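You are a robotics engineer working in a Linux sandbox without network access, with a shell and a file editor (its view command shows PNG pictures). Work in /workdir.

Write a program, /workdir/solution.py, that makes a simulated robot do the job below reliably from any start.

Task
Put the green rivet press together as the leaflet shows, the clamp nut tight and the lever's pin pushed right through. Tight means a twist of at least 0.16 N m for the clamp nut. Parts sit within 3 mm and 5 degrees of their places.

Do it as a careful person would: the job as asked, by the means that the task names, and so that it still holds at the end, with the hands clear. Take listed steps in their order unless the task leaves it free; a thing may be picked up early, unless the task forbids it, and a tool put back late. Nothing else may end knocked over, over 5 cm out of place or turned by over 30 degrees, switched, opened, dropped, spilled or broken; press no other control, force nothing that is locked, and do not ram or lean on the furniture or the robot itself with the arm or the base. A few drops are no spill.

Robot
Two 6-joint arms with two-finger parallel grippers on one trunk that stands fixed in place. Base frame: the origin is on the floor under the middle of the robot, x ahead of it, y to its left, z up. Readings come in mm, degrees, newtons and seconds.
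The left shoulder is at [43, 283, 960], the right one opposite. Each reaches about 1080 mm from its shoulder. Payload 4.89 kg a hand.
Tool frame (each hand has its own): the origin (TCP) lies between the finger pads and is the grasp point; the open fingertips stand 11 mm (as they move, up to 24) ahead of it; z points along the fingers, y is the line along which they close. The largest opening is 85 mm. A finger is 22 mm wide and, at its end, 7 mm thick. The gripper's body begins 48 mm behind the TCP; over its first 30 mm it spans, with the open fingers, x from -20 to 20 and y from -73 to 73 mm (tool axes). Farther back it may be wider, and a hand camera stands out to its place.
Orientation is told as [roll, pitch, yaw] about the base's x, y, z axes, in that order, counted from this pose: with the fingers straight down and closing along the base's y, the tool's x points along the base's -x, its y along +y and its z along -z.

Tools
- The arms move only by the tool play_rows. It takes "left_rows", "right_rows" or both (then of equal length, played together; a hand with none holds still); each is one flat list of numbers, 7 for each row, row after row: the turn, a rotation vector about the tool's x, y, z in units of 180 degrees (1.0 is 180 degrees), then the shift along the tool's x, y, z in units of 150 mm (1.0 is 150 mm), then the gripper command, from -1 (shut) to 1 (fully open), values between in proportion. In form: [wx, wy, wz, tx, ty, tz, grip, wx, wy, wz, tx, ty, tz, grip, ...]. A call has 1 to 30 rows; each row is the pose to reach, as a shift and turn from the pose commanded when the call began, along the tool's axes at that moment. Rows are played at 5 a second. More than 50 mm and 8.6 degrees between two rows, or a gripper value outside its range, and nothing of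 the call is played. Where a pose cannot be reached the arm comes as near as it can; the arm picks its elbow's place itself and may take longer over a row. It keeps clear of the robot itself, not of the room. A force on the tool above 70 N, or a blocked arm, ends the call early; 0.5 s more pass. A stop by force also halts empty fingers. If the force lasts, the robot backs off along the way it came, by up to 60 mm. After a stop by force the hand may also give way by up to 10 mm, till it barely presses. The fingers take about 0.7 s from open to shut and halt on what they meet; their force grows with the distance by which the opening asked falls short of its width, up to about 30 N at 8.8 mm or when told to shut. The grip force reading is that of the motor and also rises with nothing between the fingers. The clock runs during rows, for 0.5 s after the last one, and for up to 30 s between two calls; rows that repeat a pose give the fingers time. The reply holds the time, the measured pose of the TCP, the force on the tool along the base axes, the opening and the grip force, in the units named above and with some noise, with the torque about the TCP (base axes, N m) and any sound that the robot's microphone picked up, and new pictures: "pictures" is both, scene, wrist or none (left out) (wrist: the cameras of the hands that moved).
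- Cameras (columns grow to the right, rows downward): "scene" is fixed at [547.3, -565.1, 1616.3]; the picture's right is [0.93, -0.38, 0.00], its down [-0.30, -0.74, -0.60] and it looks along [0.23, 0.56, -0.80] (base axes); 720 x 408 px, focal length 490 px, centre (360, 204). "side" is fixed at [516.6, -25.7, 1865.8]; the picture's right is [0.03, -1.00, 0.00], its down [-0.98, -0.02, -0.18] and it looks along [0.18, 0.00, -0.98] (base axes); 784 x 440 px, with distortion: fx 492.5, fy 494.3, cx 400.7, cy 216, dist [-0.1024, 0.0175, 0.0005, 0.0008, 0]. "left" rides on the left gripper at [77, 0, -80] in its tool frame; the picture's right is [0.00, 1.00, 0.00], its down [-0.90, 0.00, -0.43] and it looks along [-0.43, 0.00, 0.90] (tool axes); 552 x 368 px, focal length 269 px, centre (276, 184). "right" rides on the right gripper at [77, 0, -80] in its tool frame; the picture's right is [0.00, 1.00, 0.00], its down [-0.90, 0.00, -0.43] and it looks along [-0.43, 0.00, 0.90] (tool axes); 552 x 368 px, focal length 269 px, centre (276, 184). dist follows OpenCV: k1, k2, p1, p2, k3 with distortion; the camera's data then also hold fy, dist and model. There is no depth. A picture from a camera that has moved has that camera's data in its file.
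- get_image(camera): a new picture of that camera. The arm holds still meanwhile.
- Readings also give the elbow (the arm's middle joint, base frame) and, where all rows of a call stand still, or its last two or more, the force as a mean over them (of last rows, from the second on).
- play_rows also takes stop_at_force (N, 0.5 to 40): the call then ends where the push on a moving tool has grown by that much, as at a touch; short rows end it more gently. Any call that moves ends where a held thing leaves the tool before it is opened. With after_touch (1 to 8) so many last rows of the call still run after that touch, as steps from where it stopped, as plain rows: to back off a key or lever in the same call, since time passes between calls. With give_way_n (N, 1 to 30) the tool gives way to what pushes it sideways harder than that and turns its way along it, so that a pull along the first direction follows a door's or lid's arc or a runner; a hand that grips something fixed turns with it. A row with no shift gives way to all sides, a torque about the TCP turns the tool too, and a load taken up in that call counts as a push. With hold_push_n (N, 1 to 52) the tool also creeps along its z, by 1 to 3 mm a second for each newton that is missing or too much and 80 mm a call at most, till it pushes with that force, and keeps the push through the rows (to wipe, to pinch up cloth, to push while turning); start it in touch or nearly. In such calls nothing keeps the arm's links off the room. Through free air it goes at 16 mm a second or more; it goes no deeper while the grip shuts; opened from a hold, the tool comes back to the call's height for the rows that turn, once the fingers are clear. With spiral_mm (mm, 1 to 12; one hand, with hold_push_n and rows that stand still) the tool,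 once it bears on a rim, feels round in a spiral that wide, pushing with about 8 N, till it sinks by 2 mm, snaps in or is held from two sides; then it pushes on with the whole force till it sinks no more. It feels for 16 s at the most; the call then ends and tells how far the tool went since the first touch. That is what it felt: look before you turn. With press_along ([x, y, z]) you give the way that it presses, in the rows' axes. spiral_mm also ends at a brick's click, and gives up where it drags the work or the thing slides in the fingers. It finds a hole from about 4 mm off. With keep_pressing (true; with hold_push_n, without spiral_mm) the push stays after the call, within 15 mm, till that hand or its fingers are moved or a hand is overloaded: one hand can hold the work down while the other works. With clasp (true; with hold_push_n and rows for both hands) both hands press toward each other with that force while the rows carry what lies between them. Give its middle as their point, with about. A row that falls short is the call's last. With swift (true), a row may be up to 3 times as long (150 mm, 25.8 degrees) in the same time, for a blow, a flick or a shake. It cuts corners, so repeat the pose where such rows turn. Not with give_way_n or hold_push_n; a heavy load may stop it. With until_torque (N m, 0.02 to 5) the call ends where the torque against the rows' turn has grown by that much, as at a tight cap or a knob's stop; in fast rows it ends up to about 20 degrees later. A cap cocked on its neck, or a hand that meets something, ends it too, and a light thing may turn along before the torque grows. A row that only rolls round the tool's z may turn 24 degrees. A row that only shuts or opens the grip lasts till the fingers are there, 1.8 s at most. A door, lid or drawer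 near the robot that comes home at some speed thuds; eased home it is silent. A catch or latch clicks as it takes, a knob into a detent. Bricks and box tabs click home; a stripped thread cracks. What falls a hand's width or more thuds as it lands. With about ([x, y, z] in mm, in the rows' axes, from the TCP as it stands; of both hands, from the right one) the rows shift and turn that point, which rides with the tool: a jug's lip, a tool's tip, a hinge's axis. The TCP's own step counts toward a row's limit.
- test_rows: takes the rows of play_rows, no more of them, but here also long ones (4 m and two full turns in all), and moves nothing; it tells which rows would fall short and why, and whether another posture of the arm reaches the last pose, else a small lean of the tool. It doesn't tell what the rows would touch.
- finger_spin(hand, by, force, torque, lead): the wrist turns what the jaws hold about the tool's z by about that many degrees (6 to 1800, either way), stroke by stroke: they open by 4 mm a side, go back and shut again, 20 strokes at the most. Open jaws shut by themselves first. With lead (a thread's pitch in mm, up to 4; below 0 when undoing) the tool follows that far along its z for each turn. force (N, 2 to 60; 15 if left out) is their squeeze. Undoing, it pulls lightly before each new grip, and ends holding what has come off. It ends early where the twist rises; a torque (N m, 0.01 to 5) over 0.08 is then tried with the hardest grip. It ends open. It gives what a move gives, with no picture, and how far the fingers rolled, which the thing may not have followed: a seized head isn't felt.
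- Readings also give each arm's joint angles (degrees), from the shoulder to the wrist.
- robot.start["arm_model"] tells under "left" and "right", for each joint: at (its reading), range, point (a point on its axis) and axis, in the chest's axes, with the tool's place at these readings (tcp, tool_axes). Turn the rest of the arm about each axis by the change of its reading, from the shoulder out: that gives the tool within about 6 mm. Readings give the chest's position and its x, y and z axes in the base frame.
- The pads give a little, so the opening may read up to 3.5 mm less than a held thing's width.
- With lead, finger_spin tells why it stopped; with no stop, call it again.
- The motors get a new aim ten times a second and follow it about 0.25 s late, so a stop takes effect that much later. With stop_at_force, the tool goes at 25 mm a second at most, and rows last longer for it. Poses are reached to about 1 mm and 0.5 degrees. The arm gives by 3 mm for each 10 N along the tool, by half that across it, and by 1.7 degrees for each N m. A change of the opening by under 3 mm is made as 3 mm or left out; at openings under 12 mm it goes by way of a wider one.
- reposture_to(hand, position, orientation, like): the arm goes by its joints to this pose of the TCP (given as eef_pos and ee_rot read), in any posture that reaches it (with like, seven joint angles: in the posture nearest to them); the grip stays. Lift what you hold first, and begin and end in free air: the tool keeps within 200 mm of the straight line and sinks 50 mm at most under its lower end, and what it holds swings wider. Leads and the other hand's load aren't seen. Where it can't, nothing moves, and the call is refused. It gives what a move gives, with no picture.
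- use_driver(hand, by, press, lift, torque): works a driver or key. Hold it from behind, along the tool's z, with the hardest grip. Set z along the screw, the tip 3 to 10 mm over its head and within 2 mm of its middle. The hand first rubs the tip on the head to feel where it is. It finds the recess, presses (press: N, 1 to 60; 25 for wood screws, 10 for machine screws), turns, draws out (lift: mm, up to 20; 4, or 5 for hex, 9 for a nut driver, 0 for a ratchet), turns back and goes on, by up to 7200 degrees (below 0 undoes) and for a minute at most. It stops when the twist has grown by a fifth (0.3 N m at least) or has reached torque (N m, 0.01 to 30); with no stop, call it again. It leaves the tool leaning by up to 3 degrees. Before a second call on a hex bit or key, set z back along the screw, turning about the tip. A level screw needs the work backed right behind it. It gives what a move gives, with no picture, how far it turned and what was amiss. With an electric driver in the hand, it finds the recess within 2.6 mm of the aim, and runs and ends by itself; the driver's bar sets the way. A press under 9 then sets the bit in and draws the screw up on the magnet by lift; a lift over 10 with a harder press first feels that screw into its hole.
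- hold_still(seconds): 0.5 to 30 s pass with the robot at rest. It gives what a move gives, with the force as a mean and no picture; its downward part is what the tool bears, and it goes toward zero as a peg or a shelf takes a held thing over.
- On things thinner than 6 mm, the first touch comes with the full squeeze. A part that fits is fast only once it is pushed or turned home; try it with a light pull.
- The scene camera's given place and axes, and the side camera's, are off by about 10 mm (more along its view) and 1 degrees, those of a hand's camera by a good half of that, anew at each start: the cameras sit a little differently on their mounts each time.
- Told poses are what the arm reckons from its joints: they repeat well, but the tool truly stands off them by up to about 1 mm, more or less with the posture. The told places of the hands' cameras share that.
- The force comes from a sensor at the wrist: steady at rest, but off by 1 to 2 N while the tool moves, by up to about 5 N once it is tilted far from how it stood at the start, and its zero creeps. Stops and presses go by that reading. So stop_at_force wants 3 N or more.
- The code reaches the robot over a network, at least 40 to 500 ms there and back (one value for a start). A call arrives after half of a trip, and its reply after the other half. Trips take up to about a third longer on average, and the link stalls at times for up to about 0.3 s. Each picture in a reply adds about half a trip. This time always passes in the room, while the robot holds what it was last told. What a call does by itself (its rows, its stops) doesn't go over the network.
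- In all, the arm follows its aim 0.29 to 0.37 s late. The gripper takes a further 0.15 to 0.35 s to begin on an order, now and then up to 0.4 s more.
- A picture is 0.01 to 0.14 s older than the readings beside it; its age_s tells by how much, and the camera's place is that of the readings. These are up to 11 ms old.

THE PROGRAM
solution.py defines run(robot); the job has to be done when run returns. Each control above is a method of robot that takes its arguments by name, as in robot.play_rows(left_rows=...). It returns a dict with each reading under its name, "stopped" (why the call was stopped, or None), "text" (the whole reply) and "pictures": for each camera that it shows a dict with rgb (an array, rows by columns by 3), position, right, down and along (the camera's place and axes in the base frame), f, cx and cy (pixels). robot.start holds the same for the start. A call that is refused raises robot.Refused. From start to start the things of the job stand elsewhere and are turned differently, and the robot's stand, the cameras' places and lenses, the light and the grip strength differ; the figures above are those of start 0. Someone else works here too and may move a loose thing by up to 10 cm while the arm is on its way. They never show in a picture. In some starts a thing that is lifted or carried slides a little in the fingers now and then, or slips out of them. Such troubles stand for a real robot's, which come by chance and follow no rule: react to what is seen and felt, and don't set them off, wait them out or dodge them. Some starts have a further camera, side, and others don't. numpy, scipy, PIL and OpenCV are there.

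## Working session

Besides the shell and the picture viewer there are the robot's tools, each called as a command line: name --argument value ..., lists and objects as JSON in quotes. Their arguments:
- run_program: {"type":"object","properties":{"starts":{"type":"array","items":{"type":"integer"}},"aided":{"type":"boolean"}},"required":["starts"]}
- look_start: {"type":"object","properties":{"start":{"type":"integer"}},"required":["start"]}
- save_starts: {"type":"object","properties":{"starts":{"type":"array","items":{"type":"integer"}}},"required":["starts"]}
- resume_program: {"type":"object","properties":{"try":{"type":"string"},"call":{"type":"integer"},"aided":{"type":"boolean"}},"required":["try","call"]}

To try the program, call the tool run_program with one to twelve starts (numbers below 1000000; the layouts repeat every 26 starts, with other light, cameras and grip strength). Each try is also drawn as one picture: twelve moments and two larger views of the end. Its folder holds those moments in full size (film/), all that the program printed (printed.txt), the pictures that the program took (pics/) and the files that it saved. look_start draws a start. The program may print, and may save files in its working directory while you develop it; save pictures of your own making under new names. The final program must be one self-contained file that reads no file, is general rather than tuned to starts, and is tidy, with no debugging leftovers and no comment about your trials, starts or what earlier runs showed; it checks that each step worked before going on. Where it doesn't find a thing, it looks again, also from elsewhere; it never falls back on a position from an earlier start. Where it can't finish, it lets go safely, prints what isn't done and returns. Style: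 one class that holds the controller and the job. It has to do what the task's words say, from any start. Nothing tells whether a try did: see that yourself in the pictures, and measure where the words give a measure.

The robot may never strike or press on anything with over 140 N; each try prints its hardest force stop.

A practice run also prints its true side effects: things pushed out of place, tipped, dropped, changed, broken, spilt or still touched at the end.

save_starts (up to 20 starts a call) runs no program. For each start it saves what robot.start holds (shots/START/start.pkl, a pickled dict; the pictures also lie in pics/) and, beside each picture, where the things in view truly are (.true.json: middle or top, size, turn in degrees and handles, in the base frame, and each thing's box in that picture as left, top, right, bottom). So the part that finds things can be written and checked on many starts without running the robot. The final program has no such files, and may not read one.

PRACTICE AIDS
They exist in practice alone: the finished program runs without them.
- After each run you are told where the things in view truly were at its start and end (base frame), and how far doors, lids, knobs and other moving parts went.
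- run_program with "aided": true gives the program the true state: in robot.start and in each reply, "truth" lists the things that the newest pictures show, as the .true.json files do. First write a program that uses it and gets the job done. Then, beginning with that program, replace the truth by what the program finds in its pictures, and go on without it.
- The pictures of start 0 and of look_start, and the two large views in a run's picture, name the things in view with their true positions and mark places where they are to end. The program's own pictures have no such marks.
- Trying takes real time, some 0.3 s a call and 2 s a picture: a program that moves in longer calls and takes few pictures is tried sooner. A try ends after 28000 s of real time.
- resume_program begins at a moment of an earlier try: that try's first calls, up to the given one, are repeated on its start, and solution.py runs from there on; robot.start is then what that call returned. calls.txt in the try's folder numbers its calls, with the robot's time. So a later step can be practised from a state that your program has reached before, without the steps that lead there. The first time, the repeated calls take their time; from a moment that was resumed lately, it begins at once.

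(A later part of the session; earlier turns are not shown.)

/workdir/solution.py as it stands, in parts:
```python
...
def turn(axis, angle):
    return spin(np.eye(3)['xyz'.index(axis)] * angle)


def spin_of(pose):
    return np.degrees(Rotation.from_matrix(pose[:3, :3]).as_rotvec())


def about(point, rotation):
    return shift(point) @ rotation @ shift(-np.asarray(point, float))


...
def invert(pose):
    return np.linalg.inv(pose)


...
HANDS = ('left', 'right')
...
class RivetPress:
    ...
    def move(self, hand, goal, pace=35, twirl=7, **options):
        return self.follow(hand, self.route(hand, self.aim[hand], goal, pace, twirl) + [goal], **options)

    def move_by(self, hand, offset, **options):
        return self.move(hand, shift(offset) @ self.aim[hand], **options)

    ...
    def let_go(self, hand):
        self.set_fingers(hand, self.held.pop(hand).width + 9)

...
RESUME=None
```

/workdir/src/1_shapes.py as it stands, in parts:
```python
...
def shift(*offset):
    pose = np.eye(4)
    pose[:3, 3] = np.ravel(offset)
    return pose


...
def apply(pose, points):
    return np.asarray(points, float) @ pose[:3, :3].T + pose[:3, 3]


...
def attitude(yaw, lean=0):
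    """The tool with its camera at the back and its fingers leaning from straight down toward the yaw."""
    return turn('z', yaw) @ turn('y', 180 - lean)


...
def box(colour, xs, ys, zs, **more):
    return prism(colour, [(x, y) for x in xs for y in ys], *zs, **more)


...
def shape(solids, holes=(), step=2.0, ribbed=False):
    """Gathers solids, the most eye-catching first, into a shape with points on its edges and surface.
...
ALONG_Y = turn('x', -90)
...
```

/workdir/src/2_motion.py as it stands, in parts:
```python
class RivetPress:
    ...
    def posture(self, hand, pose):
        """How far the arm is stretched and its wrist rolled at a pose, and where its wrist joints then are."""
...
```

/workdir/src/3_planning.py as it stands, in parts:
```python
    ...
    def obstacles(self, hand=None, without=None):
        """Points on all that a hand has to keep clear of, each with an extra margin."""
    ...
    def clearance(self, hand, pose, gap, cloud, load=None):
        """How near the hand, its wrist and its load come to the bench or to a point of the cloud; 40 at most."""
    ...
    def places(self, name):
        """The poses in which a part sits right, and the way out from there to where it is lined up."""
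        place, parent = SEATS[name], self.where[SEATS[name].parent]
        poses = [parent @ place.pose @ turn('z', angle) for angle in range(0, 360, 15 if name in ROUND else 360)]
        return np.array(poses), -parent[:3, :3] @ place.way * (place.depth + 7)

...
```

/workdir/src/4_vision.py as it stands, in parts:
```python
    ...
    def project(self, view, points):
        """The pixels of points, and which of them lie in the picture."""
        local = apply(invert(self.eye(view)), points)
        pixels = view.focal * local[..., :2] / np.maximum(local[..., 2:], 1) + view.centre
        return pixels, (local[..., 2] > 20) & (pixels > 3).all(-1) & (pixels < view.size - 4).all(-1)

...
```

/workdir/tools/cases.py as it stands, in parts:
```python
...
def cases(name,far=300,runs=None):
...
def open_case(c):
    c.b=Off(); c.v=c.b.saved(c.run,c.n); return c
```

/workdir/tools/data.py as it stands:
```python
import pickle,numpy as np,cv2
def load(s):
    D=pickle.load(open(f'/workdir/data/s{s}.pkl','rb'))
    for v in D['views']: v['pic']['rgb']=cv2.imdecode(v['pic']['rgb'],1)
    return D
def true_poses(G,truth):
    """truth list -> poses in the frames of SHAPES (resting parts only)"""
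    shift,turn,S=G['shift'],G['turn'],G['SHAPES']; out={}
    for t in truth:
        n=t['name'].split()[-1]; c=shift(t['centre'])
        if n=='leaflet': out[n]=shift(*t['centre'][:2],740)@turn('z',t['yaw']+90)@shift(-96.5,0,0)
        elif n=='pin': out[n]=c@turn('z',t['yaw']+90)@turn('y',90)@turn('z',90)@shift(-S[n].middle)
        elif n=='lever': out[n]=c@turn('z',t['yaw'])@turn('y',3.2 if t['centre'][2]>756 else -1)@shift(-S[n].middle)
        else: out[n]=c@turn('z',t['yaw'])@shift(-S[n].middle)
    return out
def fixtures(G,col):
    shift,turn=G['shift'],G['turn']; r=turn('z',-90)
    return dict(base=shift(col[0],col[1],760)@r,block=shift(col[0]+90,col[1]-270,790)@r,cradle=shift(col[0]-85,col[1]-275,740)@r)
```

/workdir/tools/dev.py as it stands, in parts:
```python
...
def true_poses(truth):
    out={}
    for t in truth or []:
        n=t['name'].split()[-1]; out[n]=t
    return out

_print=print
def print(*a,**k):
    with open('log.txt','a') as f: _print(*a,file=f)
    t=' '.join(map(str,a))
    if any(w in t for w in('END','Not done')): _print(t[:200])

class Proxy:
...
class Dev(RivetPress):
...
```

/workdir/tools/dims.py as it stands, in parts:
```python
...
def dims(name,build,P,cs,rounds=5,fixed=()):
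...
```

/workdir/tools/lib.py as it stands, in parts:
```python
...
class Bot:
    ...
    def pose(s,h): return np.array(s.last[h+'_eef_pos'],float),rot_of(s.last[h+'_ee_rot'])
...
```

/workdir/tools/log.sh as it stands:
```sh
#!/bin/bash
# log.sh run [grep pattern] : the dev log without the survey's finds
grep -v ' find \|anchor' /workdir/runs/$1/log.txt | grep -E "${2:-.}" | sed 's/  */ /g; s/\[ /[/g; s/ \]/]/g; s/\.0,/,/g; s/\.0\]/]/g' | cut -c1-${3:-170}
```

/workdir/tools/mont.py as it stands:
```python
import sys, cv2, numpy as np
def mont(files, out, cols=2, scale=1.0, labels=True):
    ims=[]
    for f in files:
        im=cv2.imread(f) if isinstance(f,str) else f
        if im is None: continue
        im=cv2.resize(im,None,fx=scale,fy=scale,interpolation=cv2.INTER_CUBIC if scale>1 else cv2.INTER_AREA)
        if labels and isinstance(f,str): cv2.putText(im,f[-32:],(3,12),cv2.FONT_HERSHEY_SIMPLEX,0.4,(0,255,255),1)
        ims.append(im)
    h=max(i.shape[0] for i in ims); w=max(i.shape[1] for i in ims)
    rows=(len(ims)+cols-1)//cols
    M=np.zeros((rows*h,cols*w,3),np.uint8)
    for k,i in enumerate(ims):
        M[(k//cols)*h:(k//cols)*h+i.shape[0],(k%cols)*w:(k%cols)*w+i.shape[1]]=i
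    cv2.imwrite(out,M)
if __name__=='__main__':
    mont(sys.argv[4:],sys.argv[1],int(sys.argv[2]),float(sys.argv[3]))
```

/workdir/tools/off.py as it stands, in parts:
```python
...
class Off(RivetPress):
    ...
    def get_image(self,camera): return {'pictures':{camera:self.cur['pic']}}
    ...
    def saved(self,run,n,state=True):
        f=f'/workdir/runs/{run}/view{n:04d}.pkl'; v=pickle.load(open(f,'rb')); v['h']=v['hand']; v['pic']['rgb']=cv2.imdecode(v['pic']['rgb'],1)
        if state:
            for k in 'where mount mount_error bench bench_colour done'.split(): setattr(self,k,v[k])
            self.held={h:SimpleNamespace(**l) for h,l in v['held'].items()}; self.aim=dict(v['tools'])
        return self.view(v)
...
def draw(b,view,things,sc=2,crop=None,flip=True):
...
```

View /workdir/tmp/m.png

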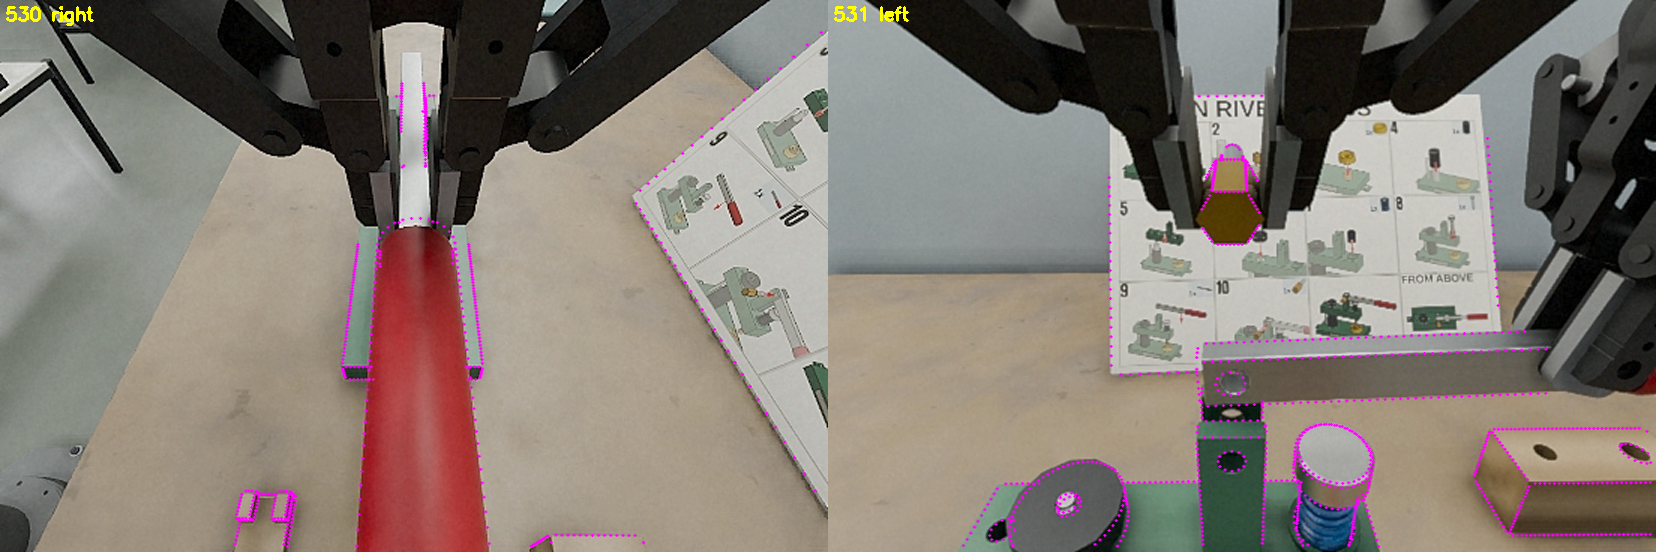

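```bash
cd /workdir; export OMP_NUM_THREADS=1 OPENBLAS_NUM_THREADS=1; cat > tmp/t29.py <<'E'
exec(open('/workdir/tools/dims.py').read())
def head(x0,x1,w,h,f0,f1,fi,fo,ft,ph,px,pr,rr,rz,cr): return shape(
        [box('green', (x0, x1), (-w, w), (0, h)),
         box('green', (f0, f1), (-fo, -fi), (h, ft), edges='sh'),
         box('green', (f0, f1), (fi, fo), (h, ft), edges='sh')],
        [(shift(0, 0, h), cr), (shift(-30, 0, h), 4.6), (shift(100, 0, rz), rr)]
        + [(shift(px, y, ph) @ ALONG_Y, pr) for y in (-fo, fo)], step=2.5)
cs=[c for c in cases('head',260) if c.kept]; r=np.random.default_rng(0); r.shuffle(cs); cs=[open_case(c) for c in cs[:150]]
dims('head',head,dict(x0=-42,x1=120,w=21,h=30,f0=52,f1=74,fi=5.75,fo=12.75,ft=92.5,ph=82,px=63,pr=4.5,rr=12,rz=32,cr=12.9),cs,6)
ims=[]
for run,n in(('025_start7',376),('025_start5',454),('025_start8',711),('025_start5',446)):
    b=Off(); v=b.saved(run,n); sc=5; p=(b.project(v,apply(b.where['head'],[(63,0,80)]))[0][0]+.5)*sc
    ims.append(cv2.getRectSubPix(draw(b,v,{},sc,flip=False),(400,400),tuple(map(float,p)))[::-1,::-1].copy())
mont(ims,'/workdir/tmp/m.png',4)
E
python tmp/t29.py
```

```text
head 119 sup 0.583 x0=-41.96 x1=119.66 w=20.95 h=30.11 f0=52.04 f1=73.81 fi=5.86 fo=12.69 ft=92.62 ph=82.14 px=62.94 pr=4.42 rr=11.88 rz=32.24 cr=12.93
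head 119 sup 0.625 x0=-41.95 x1=119.59 w=20.94 h=30.09 f0=52.07 f1=73.77 fi=5.90 fo=12.68 ft=92.61 ph=82.14 px=62.94 pr=4.45 rr=11.84 rz=32.39 cr=12.98
head 119 sup 0.643 x0=-41.96 x1=119.61 w=20.94 h=30.07 f0=52.10 f1=73.78 fi=5.92 fo=12.67 ft=92.59 ph=82.12 px=62.95 pr=4.47 rr=11.80 rz=32.56 cr=12.99
head 119 sup 0.652 x0=-41.97 x1=119.63 w=20.94 h=30.05 f0=52.12 f1=73.79 fi=5.92 fo=12.67 ft=92.58 ph=82.12 px=62.96 pr=4.48 rr=11.79 rz=32.74 cr=12.99
head 119 sup 0.654 x0=-41.97 x1=119.62 w=20.94 h=30.04 f0=52.13 f1=73.79 fi=5.92 fo=12.67 ft=92.59 ph=82.12 px=62.96 pr=4.48 rr=11.79 rz=32.95 cr=12.99
head 119 sup 0.656 x0=-41.97 x1=119.61 w=20.93 h=30.04 f0=52.13 f1=73.79 fi=5.92 fo=12.67 ft=92.59 ph=82.13 px=62.96 pr=4.48 rr=11.80 rz=33.15 cr=12.99
  sd [0.06, 0.07, 0.02, 0.07, 0.07, 0.07, 0.03, 0.03, 0.08, 0.14, 0.11, 0.07, 0.05, 0.13, 0.04]
   own 8 mean [0.18, 0.14, 0.45, -0.01, 0.01, -0.13] sd [0.65, 0.39, 0.5, 0.05, 0.16, 0.09]
   rest 142 mean [-0.06, 0.03, 0.07, -0.01, 0.05, -0.0] sd [0.43, 0.39, 0.4, 0.1, 0.13, 0.19]
```

View /workdir/tmp/m.png

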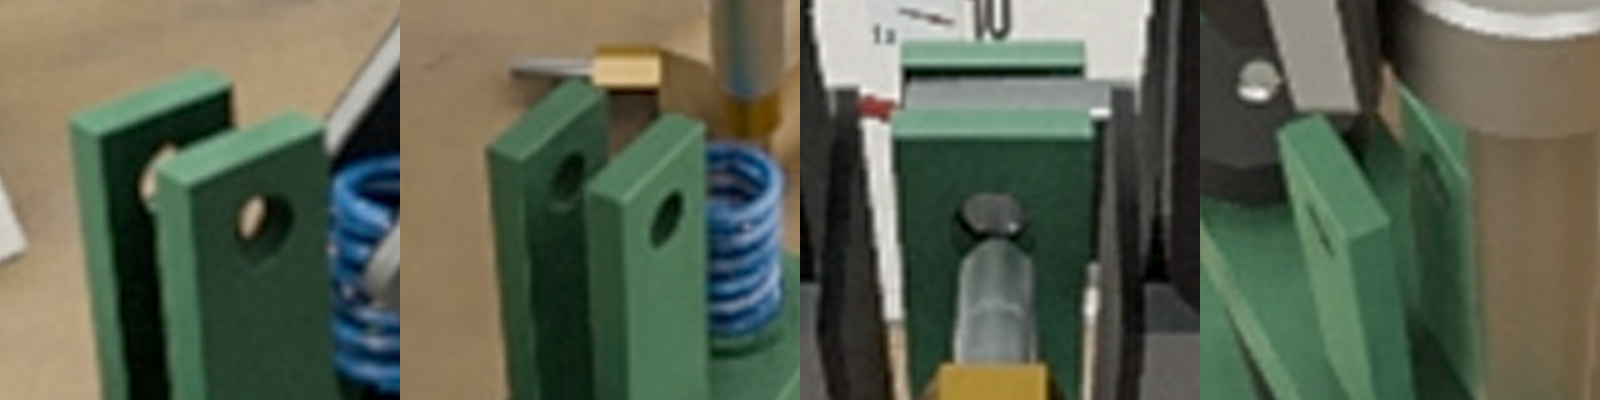

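```bash
cd /workdir; export OMP_NUM_THREADS=1 OPENBLAS_NUM_THREADS=1; cat > tmp/t30.py <<'E'
exec(open('/workdir/tools/off.py').read())
b=Off(); v=b.saved('025_start6',104); hand='left'; name='die'; pose=b.where[name]; cloud=b.obstacles(hand); cloud = np.vstack([cloud, cloud - np.append(b.places(name)[1], 0)])
for yaw, lean, far in product(range(-90, 91, 30), (20, 40), (140, 210, 260)):
    tool = shift(pose[:3, 3]) @ attitude(yaw, lean) @ shift(-apply(b.mount[hand], (0, -0.2 * far, far)))
    p=b.posture(hand,tool); print(yaw,lean,far,tool[:3,3],'%.0f %.0f %.0f'%(p.stretch,p.roll,b.clearance(hand,tool,30,cloud)))
E
python tmp/t30.py; grep -h -B3 'does not get to' runs/025_start*/log.txt | grep -v anchor | cut -c1-170 | head -30
```

```text
-90 20 140 [789.6 -70.8 837.1] 732 69 -46
-90 20 210 [789.6 -30.6 896.2] 723 72 -31
-90 20 260 [789.6  -1.9 938.3] 721 74 -11
-90 40 140 [789.6 -45.8 839.8] 685 73 -21
-90 40 210 [789.6  12.2 881.5] 668 78 -9
-90 40 260 [789.6  53.5 911.3] 660 82 10
-60 20 140 [799.7 -68.1 837.1] 710 37 -41
-60 20 210 [779.6 -33.3 896.2] 684 39 -41
-60 20 260 [765.3  -8.5 938.3] 670 40 -18
-60 40 140 [787.2 -46.5 839.8] 631 36 -27
-60 40 210 [758.2   3.7 881.5] 584 39 -9
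-60 40 260 [737.6  39.5 911.3] 553 42 8
-30 20 140 [807.1 -60.8 837.1] 704 6 -43
-30 20 210 [772.3 -40.7 896.2] 672 6 -45
-30 20 260 [747.4 -26.4 938.3] 654 7 -20
-30 40 140 [785.4 -48.3 839.8] 618 6 -32
-30 40 210 [735.3 -19.4 881.5] 561 6 -21
-30 40 260 [699.4   1.3 911.3] 522 7 -7
0 20 140 [809.8 -50.8 837.1] 714 -24 -42
0 20 210 [769.7 -50.8 896.2] 690 -26 -44
0 20 260 [741.  -50.8 938.3] 677 -27 -19
0 40 140 [784.8 -50.8 839.8] 646 -23 -39
0 40 210 [726.9 -50.8 881.5] 603 -25 -16
0 40 260 [685.5 -50.8 911.3] 575 -27 -9
30 20 140 [807.2 -40.8 837.1] 738 -56 -43
30 20 210 [772.4 -60.8 896.2] 732 -58 -43
30 20 260 [747.5 -75.2 938.3] 732 -60 -20
30 40 140 [785.6 -53.3 839.8] 704 -57 -32
30 40 210 [735.4 -82.2 881.5] 691 -61 -21
30 40 260 [ 699.5 -102.9  911.3] 686 -65 -7
60 20 140 [799.9 -33.4 837.1] 770 -88 -41
60 20 210 [779.8 -68.1 896.2] 787 -91 -40
60 20 260 [765.4 -93.  938.3] 802 -93 -17
60 40 140 [787.4 -55.  839.8] 784 -96 -40
60 40 210 [ 758.4 -105.2  881.5] 805 -101 -10
60 40 260 [ 737.7 -141.   911.3] 824 -104 9
90 20 140 [789.9 -30.6 837.1] 805 -119 -46
90 20 210 [789.9 -70.8 896.2] 840 -121 -30
90 20 260 [789.8 -99.5 938.3] 868 -123 -11
90 40 140 [789.9 -55.6 839.8] 871 -130 -22
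90 40 210 [ 789.9 -113.5  881.5] 917 -133 -10
90 40 260 [ 789.8 -154.9  911.3] 952 -135 10
[371 827s]     head [-0.7  0.5 60.3] [-0.   0.3 -0.4] sup 0.59 err [0.3 0.2 0.1] true [790.0, 61.0, 866.0] yaw -91 tilt 1
[371 827s]     hold spring gap 21.6 shift [0.6 0.1 0. ] turn [ 0.  -2.9 -0. ] sup 0.65 DOUBT err [-0.3 -0.4  1.8] true [790.0, 0.0, 872.0] yaw -163 tilt 3
[372 829s]     correct spring 1.14 [-0.1  1.5 -0.3] [-1.7  0.   0. ]
[378 838s] TROUBLE RuntimeError('the right hand does not get to where it should') ['look_across', 'look_across', 'travel', 'settle']
spring: the right hand does not get to where it should
--
[376 904s]     head [ 0.1  0.5 59.9] [-0.   0.3 -0.5] sup 0.53 err [-0.  -0.2  0.6] true [790.0, 161.0, 866.0] yaw -90 tilt 1
[376 904s]     hold spring gap 22.1 shift [ 0.2  0.1 -0.1] turn [-0.  -0.1  0. ] sup 0.69 DOUBT err [-0.6 -2.  -0.9] true [787.0, 97.0, 871.0] yaw -63 tilt 4
[377 906s]     correct spring 9.27 [3.2 9.  0.4] [-8.4  0.5  0. ]
[382 913s] TROUBLE RuntimeError('the left hand does not get to where it should') ['look_across', 'look_across', 'travel', 'settle']
spring: the left hand does not get to where it should
--
[422 964s]     head [-0.5 -0.  60.2] [0.  0.3 0. ] sup 0.58 err [ 0.3  0.2 -1.7] true [790.0, 161.0, 866.0] yaw -90 tilt 1
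[422 964s]     hold spring gap 21.7 shift [-0.  0.  0.] turn [-0.  0.  0.] sup 0.68 DOUBT err [ 0.3  3.  -3.5] true [790.0, 97.0, 875.0] yaw -23 tilt 4
[423 966s]     correct spring 0.26 [0.  0.1 0.2] [0.  0.1 0. ]
[428 974s] TROUBLE RuntimeError('the right hand does not get to where it should') ['look_across', 'look_across', 'travel', 'settle']
spring: the right hand does not get to where it should
--
[436 989s]     head [-0.5  0.5 60.2] [ 0.   0.1 -0.5] sup 0.56 err [ 0.4  0.3 -1.6] true [790.0, 161.0, 866.0] yaw -90 tilt 1
[436 989s]     hold spring gap 21.7 shift [-0.   0.1  0.1] turn [-0.  0.  0.] sup 0.66 DOUBT err [ 1.1  3.4 -3.8] true [789.0, 96.0, 876.0] yaw -37 tilt 4
[437 991s]     correct spring 1.01 [-0.3  1.  -0.1] [-0.1 -0.2 -0. ]
[442 999s] TROUBLE RuntimeError('the right hand does not get to where it should') ['look_across', 'look_across', 'travel', 'settle']
spring: the right hand does not get to where it should
```

```bash
cd /workdir; grep -E '^ *(37[3-9]|380)\b' runs/025_start2/calls.txt | cut -c1-400; head -3 runs/025_start2/calls.txt | cut -c1-300; python - <<'E'
import pickle,glob
import numpy as np
np.set_printoptions(precision=2,suppress=True)
for r,n in(('2',373),('3',378),('8',424)):
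    v=pickle.load(open(f'/workdir/runs/025_start{r}/view{n:04d}.pkl','rb')); print(v['hand'],v['tools'][v['hand']][:3])
E
grep -h 'ACROSS spring' runs/025_start*/log.txt
```

```text
373 829.3 s get_image
374 834.5 s play_rows
375 835.4 s play_rows
376 836.4 s play_rows
377 837.3 s play_rows
378 838.2 s play_rows
379 839.0 s play_rows
380 841.5 s play_rows
1 3.1 s play_rows
2 4.2 s play_rows
3 7.2 s play_rows
left [[ -0.01  -1.     0.   789.  ]
 [ -1.     0.01   0.09   2.07]
 [ -0.09  -0.    -1.   905.29]]
right [[  0.01   1.     0.01 785.6 ]
 [  0.99  -0.01  -0.11  98.77]
 [ -0.11   0.01  -0.99 896.53]]
left [[ -0.01  -1.     0.   790.18]
 [ -0.97   0.01   0.25  93.87]
 [ -0.25  -0.    -0.97 896.68]]
[395 871s]   ACROSS spring [736.5, -91.3, 1003.3] [-0.1, -39.8, 59.9] 7s
[396 943s]   ACROSS spring [790.2, 178.0, 1018.8] [0.3, -29.8, -90.0] 8s
[365 902s]   ACROSS spring [839.7, 54.4, 1002.4] [-0.3, -40.0, -89.9] 8s
[374 887s]   ACROSS spring [746.3, 44.7, 971.8] [0.1, -39.6, -45.4] 10s
[455 1019s]   ACROSS spring [520.2, -419.8, 1060.0] [0.1, -0.1, 0.0] 4s
```

```bash
cd /workdir; grep -rhi -A3 'short' runs/*/printed.txt runs/*/log.txt 2>/dev/null | cut -c1-420 | head -30; grep -n 'test_rows' -r tools old runs/*/solution.py | head -5
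```

```text
   short by -0.10414446934191801
[939.0, 460.0, 749.0]
at t 40.2 [939.6, 460.1, 766.2] [-0.1, 0.2, 0.1] F [-0.4, -0.3, 0.7] T [0.05, -0.05, 0.0] gap 60.4 0.1 
gripped t 42.0 [939.6, 460.2, 766.5] [0.4, 0.0, 0.1] F [-0.5, -0.1, 0.4] T [0.02, -0.07, -0.01] gap 0.0 24.5 
--
   short by 17.3320277594255
spiral t 74.3 [789.5, -0.5, 803.6] [-0.2, -0.2, 0.4] F [1.0, -0.5, 9.4] T [-0.03, 0.07, 0.04] gap 0.0 20.6 
, 0.0, 102.3, 110.6, 90.2, -6.8]
right_elbow: [123.1, -419.9, 1380.0]
--
   short by 17.232027759425478
down2 t 75.8 [789.6, -0.6, 803.6] [-0.2, 0.0, 0.0] F [0.2, 0.0, 1.6] T [-0.02, -0.03, 0.0] gap 0.0 20.1 stopped in row 4 (left hand): the force on the tool changed by as much as was asked; the commanded pose now lies on the row's line, as far along as the tool got
   short by 17.232027759425478
at t 89.3 [799.3, 231.1, 810.3] [-0.2, -0.3, -89.9] F [0.0, 0.5, 0.4] T [-0.05, 0.0, 0.0] gap 55.5 0.0 
gripped t 91.1 [800.0, 231.7, 810.5] [0.0, 0.1, -89.9] F [-0.7, 0.4, 0.4] T [-0.03, -0.07, 0.0] gap 38.0 29.5 
lifted t 93.7 [799.7, 230.9, 834.7] [0.0, 0.1, -89.9] F [-0.4, -0.1, -1.4] T [0.02, -0.08, -0.01] gap 38.0 30.1 
--
   short by 0.39575061534605993
at t 128.6 [666.6, 192.1, 774.2] [0.0, -0.1, 111.6] F [-0.1, 0.0, 0.0] T [0.02, -0.02, 0.01] gap 58.1 0.1 
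gripped t 130.4 [666.3, 191.8, 774.6] [0.3, 0.2, 111.3] F [-0.2, 0.9, 0.4] T [-0.17, -0.12, 0.02] gap 42.2 29.9 
lifted t 133.0 [665.9, 191.9, 799.8] [0.1, 0.1, 111.3] F [-0.8, -0.1, -4.9] T [-0.06, -0.15, -0.03] gap 42.2 29.7 
--
   short by 0.23358693505656447
--
   short by -0.020332998591015894
[([790.0, 0.0, 864.0], 156.0, 0)]
[([892.0, 88.0, 787.0], -140.0, 0)]
at t 552.4 [884.3, 92.5, 840.6] [-0.2, -19.9, -29.7] F [0.3, -2.7, -1.0] T [0.36, 0.01, 0.12] gap 44.1 0.0 
--
   short by 12.94383497038416
```

```bash
cd /workdir; tools/log.sh 025_start5 . 200 | tail -22 | cut -c1-165; echo; tools/log.sh 025_start3 . 200 | tail -11 | cut -c1-165; echo; tools/log.sh 025_start8 . 200 | tail -11 | cut -c1-165
```

```text
[582 1331s] head [-1. 0.5 60.4] [0. 0.8 -0.5] sup 0.64 err [0.3 1.1 -0.1] true [790, -39, 866] yaw -90 tilt 1
[582 1331s] hold lever gap 10.0 shift [0.1 -0. 0.] turn [0. -0.1 0.] sup 0.71 err [0.4 0.7 0.7] true [790, -166, 929] yaw -90 tilt 1
[583 1334s] correct lever 1.13 [-0.9 0.1 0.3] [-0. -0.1 0.1]
[584 1338s] push lever left -0.6 calls 1 [0.2, 0.6, -0.9]
[586 1338s] head [-1. 0.6 60.3] [0. 0.7 -0.5] sup 0.65 err [0.3 1. -0.2] true [790, -39, 866] yaw -90 tilt 1
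[586 1338s] hold lever gap 10.0 shift [-0.2 0. -0.1] turn [0. -0.1 -0.] sup 0.72 err [0.4 1.2 1.1] true [789, -165, 902] yaw -90 tilt 1
[587 1341s] correct lever 1.23 [0. -1. 0.4] [-0.1 -0.1 0.]
[590 1345s] head [-0.5 0.7 60.3] [0.1 0.8 -0.5] sup 0.74 err [0.4 0.5 -0.3] true [790, -39, 866] yaw -90 tilt 1
[590 1345s] hold pin gap 15.6 shift [0.7 0.3 0.3] turn [0. -0. 0.] sup 0.31 err [0.5 0.5 1.4] true [740, -63, 899] yaw -92 tilt 87
[591 1347s] correct pin 1.37 [0.9 -0. 0.6] [-0. -0.3 -0.2]
[592 1347s] head [-0.5 0.7 60.4] [0.1 0.8 -0.4] sup 0.68 err [0.5 0.6 -0.1] true [790, -39, 866] yaw -90 tilt 1
[592 1347s] hold pin gap 15.6 shift [0.8 0.2 0.3] turn [0. 0.1 0.] sup 0.31 err [0.4 0.7 1.5] true [741, -63, 900] yaw -92 tilt 88
[593 1350s] correct pin 0.46 [0.1 -0.3 -0.2] [0. 0. -0.1]
 STOP 595 stopped in row 3 (left hand): it sank and bears again, or is held from two sides; the commanded pose is now the measured one
[595 1361s] SPIRAL from [730.1 -62.6 924.3] moved [23.6 0.1 2.]
[596 1363s] push pin left -3.7 calls 3 [-17.8, 2.5, -1.7]
[599 1367s] head [-0.1 0.3 60.5] [0. 0.5 1.4] sup 0.59 err [-0.7 0.4 0.2] true [792, -39, 866] yaw -88 tilt 1
[599 1367s] standoff 1.3 err [-2.1 -0.2 1.7] true [783, -63, 900] yaw -90 tilt 92
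[601 1370s] head [-0.1 0.7 60.1] [0.1 0.7 1.3] sup 0.68 err [0.6 0.3 -0.3] true [791, -39, 866] yaw -89 tilt 1
[603 1372s] head [-0.1 0.8 60.1] [-0. 0.6 0.3] sup 0.73 err [1.1 0.2 -0.3] true [790, -39, 866] yaw -90 tilt 1
The press is put together.
[613 1396s] END cpu 194

[505 1159s] correct pin 0.47 [-0.2 -0. -0.4] [-0. -0.2 -0.4]
[506 1165s] push pin left -4.0 calls 1 [-1, 0.1, 0.7]
[509 1168s] head [0.3 0.4 60.1] [0. 0.3 0.1] sup 0.54 err [-0.8 0.7 0.8] true [791, 160, 866] yaw -89 tilt 1
[509 1168s] standoff 2.8 err [-4.4 0.7 1.5] true [782, 136, 901] yaw -91 tilt 91
[515 1180s] head [0.2 0.6 60.1] [0. 0.4 0.7] sup 0.60 err [-0.3 0.7 0.8] true [791, 160, 866] yaw -88 tilt 1
[515 1180s] standoff 1.2 err [-2. -0.1 1.3] true [782, 136, 901] yaw -89 tilt 91
[517 1182s] head [0.1 0.9 60.1] [0. 0.5 0.8] sup 0.64 err [0.1 0.7 0.7] true [791, 160, 866] yaw -89 tilt 1
[519 1184s] head [0.2 0.8 60.1] [0. 0.4 0.7] sup 0.74 err [0. 0.7 0.7] true [791, 160, 866] yaw -89 tilt 1
[521 1185s] head [0.2 0.8 60.1] [0. 0.5 0.1] sup 0.74 err [0.6 0.6 0.7] true [790, 160, 866] yaw -90 tilt 1
The press is put together.
[529 1207s] END cpu 173

[711 1468s] head [-0.3 0.8 60.5] [0. 0.6 1.9] sup 0.74 err [0.4 -0.2 -1.6] true [792, 161, 866] yaw -88 tilt 1
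[711 1468s] hold pin gap 17.9 shift [0.3 0.1 0.1] turn [-0. -0.1 -0.] sup 0.84 err [1.3 0.4 -1.2] true [743, 134, 901] yaw 92 tilt 90
[712 1469s] correct pin 0.50 [0.2 0.5 0.1] [-0. 0.1 -0.]
[713 1474s] push pin left -1.9 calls 1 [-0.8, 0.4, -2.3]
[716 1478s] head [-0.3 0.7 60.4] [0. 0.5 2.3] sup 0.80 err [0.5 -0.1 -1.6] true [792, 161, 866] yaw -88 tilt 1
[716 1478s] standoff 0.7 err [0.1 -0. -0.1] true [783, 136, 900] yaw 92 tilt 90
[718 1480s] head [-0.2 0.7 60.2] [0. 0.5 1.8] sup 0.74 err [0.2 -0.2 -1.8] true [792, 161, 866] yaw -88 tilt 1
[720 1482s] head [-0.1 0.7 60.1] [0. 0.4 0.6] sup 0.71 err [0.4 -0.3 -1.9] true [791, 161, 866] yaw -89 tilt 1
[722 1484s] head [-0.1 0.6 60.1] [0. 0.4 -0.3] sup 0.74 err [0.7 -0.3 -1.8] true [790, 161, 866] yaw -90 tilt 1
The press is put together.
[731 1505s] END cpu 195
```

```bash
cd /workdir; ls runs/025_start5/state*; cat src/[1-5]_*.py tools/dev.py > solution.py; python - <<'E'
import pickle,base64,zlib,glob,re
v=pickle.load(open('/workdir/runs/025_start5/view0603.pkl','rb'))
st=open(sorted(glob.glob('/workdir/runs/025_start5/state*'))[-1],'rb').read()
open('/workdir/solution.py','a').write('''
import base64,zlib; RESUME=zlib.decompress(base64.b64decode(%r)); RESUME_AT=603; EXTRA=pickle.loads(base64.b64decode(%r))
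def run(robot):
    b=Dev.__new__(Dev); vars(b).update(pickle.loads(RESUME)); b.robot=Proxy(robot,RESUME_AT); b.reply=robot.start; b.views=[]
    b.where=EXTRA['where']; b.held={h:SimpleNamespace(**l) for h,l in EXTRA['held'].items()}; b.opening={'left':25,'right':0}; b.aim={h:b.tool(h) for h in HANDS}
    def tr(tag):
        t=true_poses(robot.get_image(camera='scene')['truth']); _print(tag,b.reply['right_eef_pos'],b.reply['right_ft_force'],b.reply['right_wrist_torque'][2],[(n,t[n]['centre'],t[n]['yaw'],t[n]['tilt']) for n in('head','ram','lever') if n in t])
    col=b.where['base'][:3,3]; s=b.aim['right']; tr('start')
    def go(a): b.move('right',about(col,turn('z',a))@s,pace=1); tr(a)
    b.reply=robot.hold_still(seconds=5); tr('wait')
    for a in(1,2,3,3.5,2,0,-1,-2,0,1.5): go(a)
    b.reply=robot.hold_still(seconds=5); tr('wait')
    b.let_go('right'); tr('open'); b.reply=robot.hold_still(seconds=10); tr('wait'); b.move_by('right',(0,0,40),pace=8); tr('up'); b.reply=robot.hold_still(seconds=20); tr('wait')
    st=invert(b.aim['left'])@shift(0,0,60)@b.aim['right']
    r=robot.test_rows(left_rows=[0,0,0,0,0,-.5,0]+[float(x) for x in(*spin_of(st)/180,*st[:3,3]/150,0)]); _print(list(r.keys())); _print(r['text'])
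    r=robot.test_rows(left_rows=[0,0,0,0,0,-.5,0]); _print(r['stopped'],r['text'])
'''%(base64.b64encode(zlib.compress(st)).decode(),base64.b64encode(pickle.dumps({k:v[k] for k in('where','held')})).decode()))
E
python -c "import solution"; sed -n 600,613p runs/025_start5/calls.txt
```

```text
runs/025_start5/state0000.pkl
runs/025_start5/state0058.pkl
runs/025_start5/state0088.pkl
runs/025_start5/state0143.pkl
runs/025_start5/state0169.pkl
runs/025_start5/state0230.pkl
runs/025_start5/state0258.pkl
runs/025_start5/state0281.pkl
runs/025_start5/state0402.pkl
runs/025_start5/state0429.pkl
runs/025_start5/state0468.pkl
600 1369.8 s play_rows
601 1369.9 s get_image
602 1371.8 s play_rows
603 1372.0 s get_image
604 1375.3 s play_rows
605 1377.1 s play_rows
606 1379.2 s play_rows
607 1385.6 s play_rows
608 1386.8 s play_rows
609 1387.9 s play_rows
610 1389.1 s play_rows
611 1394.1 s play_rows
612 1395.2 s play_rows
613 1396.4 s play_rows
```

resume_program --try "runs/025_start5" --call 602 --aided true

```text
start 5: the program ran to its end; ended at 1442 s after 35 calls; force stops 0; side effects: none; picture: runs/026_start5/film.png
truly, at the start (base frame, mm): brass rivet die middle [880.0, -270.0, 793.0], turned -90.0 degrees; die guard middle [905.0, 139.0, 749.0], turned -94.0 degrees; column collar middle [639.0, -32.0, 770.0], turned 152.0 degrees; press head middle [697.0, 249.0, 786.0], turned -165.0 degrees; return spring middle [791.0, -355.0, 755.0], turned 54.0 degrees; press ram middle [727.0, -331.0, 787.0], turned 54.0 degrees; press lever middle [620.0, -255.0, 751.0], turned 100.0 degrees; pivot pin middle [953.0, -273.0, 748.0], turned -60.0 degrees; clamp nut middle [907.0, -5.0, 748.0], turned 115.0 degrees
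truly, at the end (base frame, mm): brass rivet die middle [790.0, -100.0, 763.0], turned -42.0 degrees; die guard middle [790.0, -100.0, 769.0], turned -79.0 degrees; column collar middle [790.0, -1.0, 790.0], turned -161.0 degrees; press head middle [791.0, -40.0, 866.0], turned -89.0 degrees; return spring middle [791.0, -101.0, 864.0], turned 129.0 degrees; press ram middle [791.0, -100.0, 844.0], turned 114.0 degrees; press lever middle [787.0, -167.0, 898.0], turned -92.0 degrees; pivot pin middle [780.0, -64.0, 901.0], turned -90.0 degrees; clamp nut middle [790.0, 0.0, 858.0], turned 116.0 degrees; leaflet middle [1123.0, -4.0, 873.0], turned -90.0 degrees
844.0], 115.0, 1), ('lever', [791.0, -166.0, 903.0], -91.0, 1)]
3.5 [792.9, -174.7, 923.5] [-2.1, 1.8, -1.9] 0.26 [('head', [792.0, -39.0, 866.0], -88.0, 1), ('ram', [794.0, -100.0, 844.0], 115.0, 1), ('lever', [792.0, -166.0, 903.0], -91.0, 1)]
2 [788.9, -174.4, 924.1] [0.2, -0.2, -2.3] 0.07 [('head', [792.0, -39.0, 866.0], -88.0, 1), ('ram', [794.0, -100.0, 844.0], 115.0, 1), ('lever', [789.0, -166.0, 903.0], -92.0, 1)]
0 [782.7, -174.6, 923.9] [0.6, 2.2, -2.6] 0.12 [('head', [791.0, -40.0, 866.0], -90.0, 1), ('ram', [791.0, -100.0, 844.0], 114.0, 1), ('lever', [784.0, -166.0, 903.0], -94.0, 1)]
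-1 [779.2, -174.5, 923.8] [1.6, -0.3, -2.5] 0.0 [('head', [790.0, -40.0, 866.0], -91.0, 1), ('ram', [789.0, -100.0, 844.0], 113.0, 1), ('lever', [780.0, -166.0, 903.0], -95.0, 1)]
-2 [776.6, -174.3, 923.6] [0.7, 0.8, -1.9] 0.09 [('head', [789.0, -40.0, 866.0], -92.0, 1), ('ram', [787.0, -100.0, 844.0], 112.0, 1), ('lever', [778.0, -166.0, 903.0], -96.0, 1)]
0 [782.2, -174.1, 923.4] [-1.9, 0.6, -2.2] 0.23 [('head', [790.0, -40.0, 866.0], -91.0, 1), ('ram', [789.0, -100.0, 844.0], 113.0, 1), ('lever', [783.0, -166.0, 902.0], -94.0, 1)]
1.5 [786.0, -174.9, 923.8] [-2.7, 0.4, -2.2] 0.29 [('head', [790.0, -40.0, 866.0], -90.0, 1), ('ram', [790.0, -100.0, 844.0], 113.0, 1), ('lever', [786.0, -166.0, 903.0], -92.0, 1)]
wait [786.4, -174.7, 923.1] [-0.9, 0.8, -1.5] 0.09 [('head', [791.0, -40.0, 866.0], -89.0, 1), ('ram', [791.0, -100.0, 844.0], 114.0, 1), ('lever', [787.0, -166.0, 902.0], -92.0, 1)]
open [786.5, -174.5, 924.0] [0.1, 1.1, 0.6] 0.03 [('head', [791.0, -40.0, 866.0], -89.0, 1), ('ram', [791.0, -100.0, 844.0], 114.0, 1), ('lever', [787.0, -167.0, 898.0], -92.0, 3)]
wait [786.5, -174.5, 924.0] [0.1, 1.2, 0.6] 0.03 [('head', [791.0, -40.0, 866.0], -89.0, 1), ('ram', [791.0, -100.0, 844.0], 114.0, 1), ('lever', [787.0, -167.0, 898.0], -92.0, 3)]
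up [787.2, -174.5, 963.5] [0.3, 1.2, 0.4] 0.04 [('head', [791.0, -40.0, 866.0], -89.0, 1), ('ram', [791.0, -100.0, 844.0], 114.0, 1), ('lever', [787.0, -167.0, 898.0], -92.0, 3)]
wait [787.2, -174.5, 963.4] [0.3, 1.0, 0.7] 0.04 [('head', [791.0, -40.0, 866.0], -89.0, 1), ('ram', [791.0, -100.0, 844.0], 114.0, 1), ('lever', [787.0, -167.0, 898.0], -92.0, 3)]
['stopped', 'text', 'left hand would fall short', 'truth', 'pictures']
left hand would fall short: row 2 (row 2: joint 3 at its end (1 is at the shoulder); short by 63.0 mm and 44.0 degrees; no clear posture reaches the last pose from here)
None every row is in reach
```

```bash
cd /workdir; head -8 runs/026_start5/printed.txt | cut -c1-230; diff -rq src old/src_c4
```

```text
start [782.4, -174.5, 923.5] [1.7, 1.0, -1.7] -0.08 [('head', [790.0, -39.0, 866.0], -90.0, 1), ('ram', [791.0, -100.0, 844.0], 114.0, 1), ('lever', [783.0, -166.0, 903.0], -94.0, 1)]
wait [782.3, -174.6, 923.6] [0.8, 0.7, -2.0] 0.01 [('head', [790.0, -40.0, 866.0], -90.0, 1), ('ram', [790.0, -100.0, 844.0], 113.0, 1), ('lever', [783.0, -167.0, 903.0], -94.0, 1)]
1 [785.0, -174.8, 923.9] [-0.5, 1.2, -2.0] 0.15 [('head', [791.0, -39.0, 866.0], -90.0, 1), ('ram', [791.0, -100.0, 844.0], 114.0, 1), ('lever', [785.0, -167.0, 903.0], -93.0, 1)]
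2 [788.2, -174.5, 923.7] [-2.0, 0.3, -2.0] 0.28 [('head', [791.0, -39.0, 866.0], -89.0, 1), ('ram', [792.0, -100.0, 844.0], 114.0, 1), ('lever', [789.0, -166.0, 903.0], -92.0, 1)]
3 [791.0, -174.7, 923.9] [-2.5, 0.1, -2.1] 0.29 [('head', [792.0, -39.0, 866.0], -88.0, 1), ('ram', [793.0, -100.0, 844.0], 115.0, 1), ('lever', [791.0, -166.0, 903.0], -91.0, 1)]
3.5 [792.9, -174.7, 923.5] [-2.1, 1.8, -1.9] 0.26 [('head', [792.0, -39.0, 866.0], -88.0, 1), ('ram', [794.0, -100.0, 844.0], 115.0, 1), ('lever', [792.0, -166.0, 903.0], -91.0, 1)]
2 [788.9, -174.4, 924.1] [0.2, -0.2, -2.3] 0.07 [('head', [792.0, -39.0, 866.0], -88.0, 1), ('ram', [794.0, -100.0, 844.0], 115.0, 1), ('lever', [789.0, -166.0, 903.0], -92.0, 1)]
0 [782.7, -174.6, 923.9] [0.6, 2.2, -2.6] 0.12 [('head', [791.0, -40.0, 866.0], -90.0, 1), ('ram', [791.0, -100.0, 844.0], 114.0, 1), ('lever', [784.0, -166.0, 903.0], -94.0, 1)]
Files src/1_shapes.py and old/src_c4/1_shapes.py differ
Files src/4_vision.py and old/src_c4/4_vision.py differ
```

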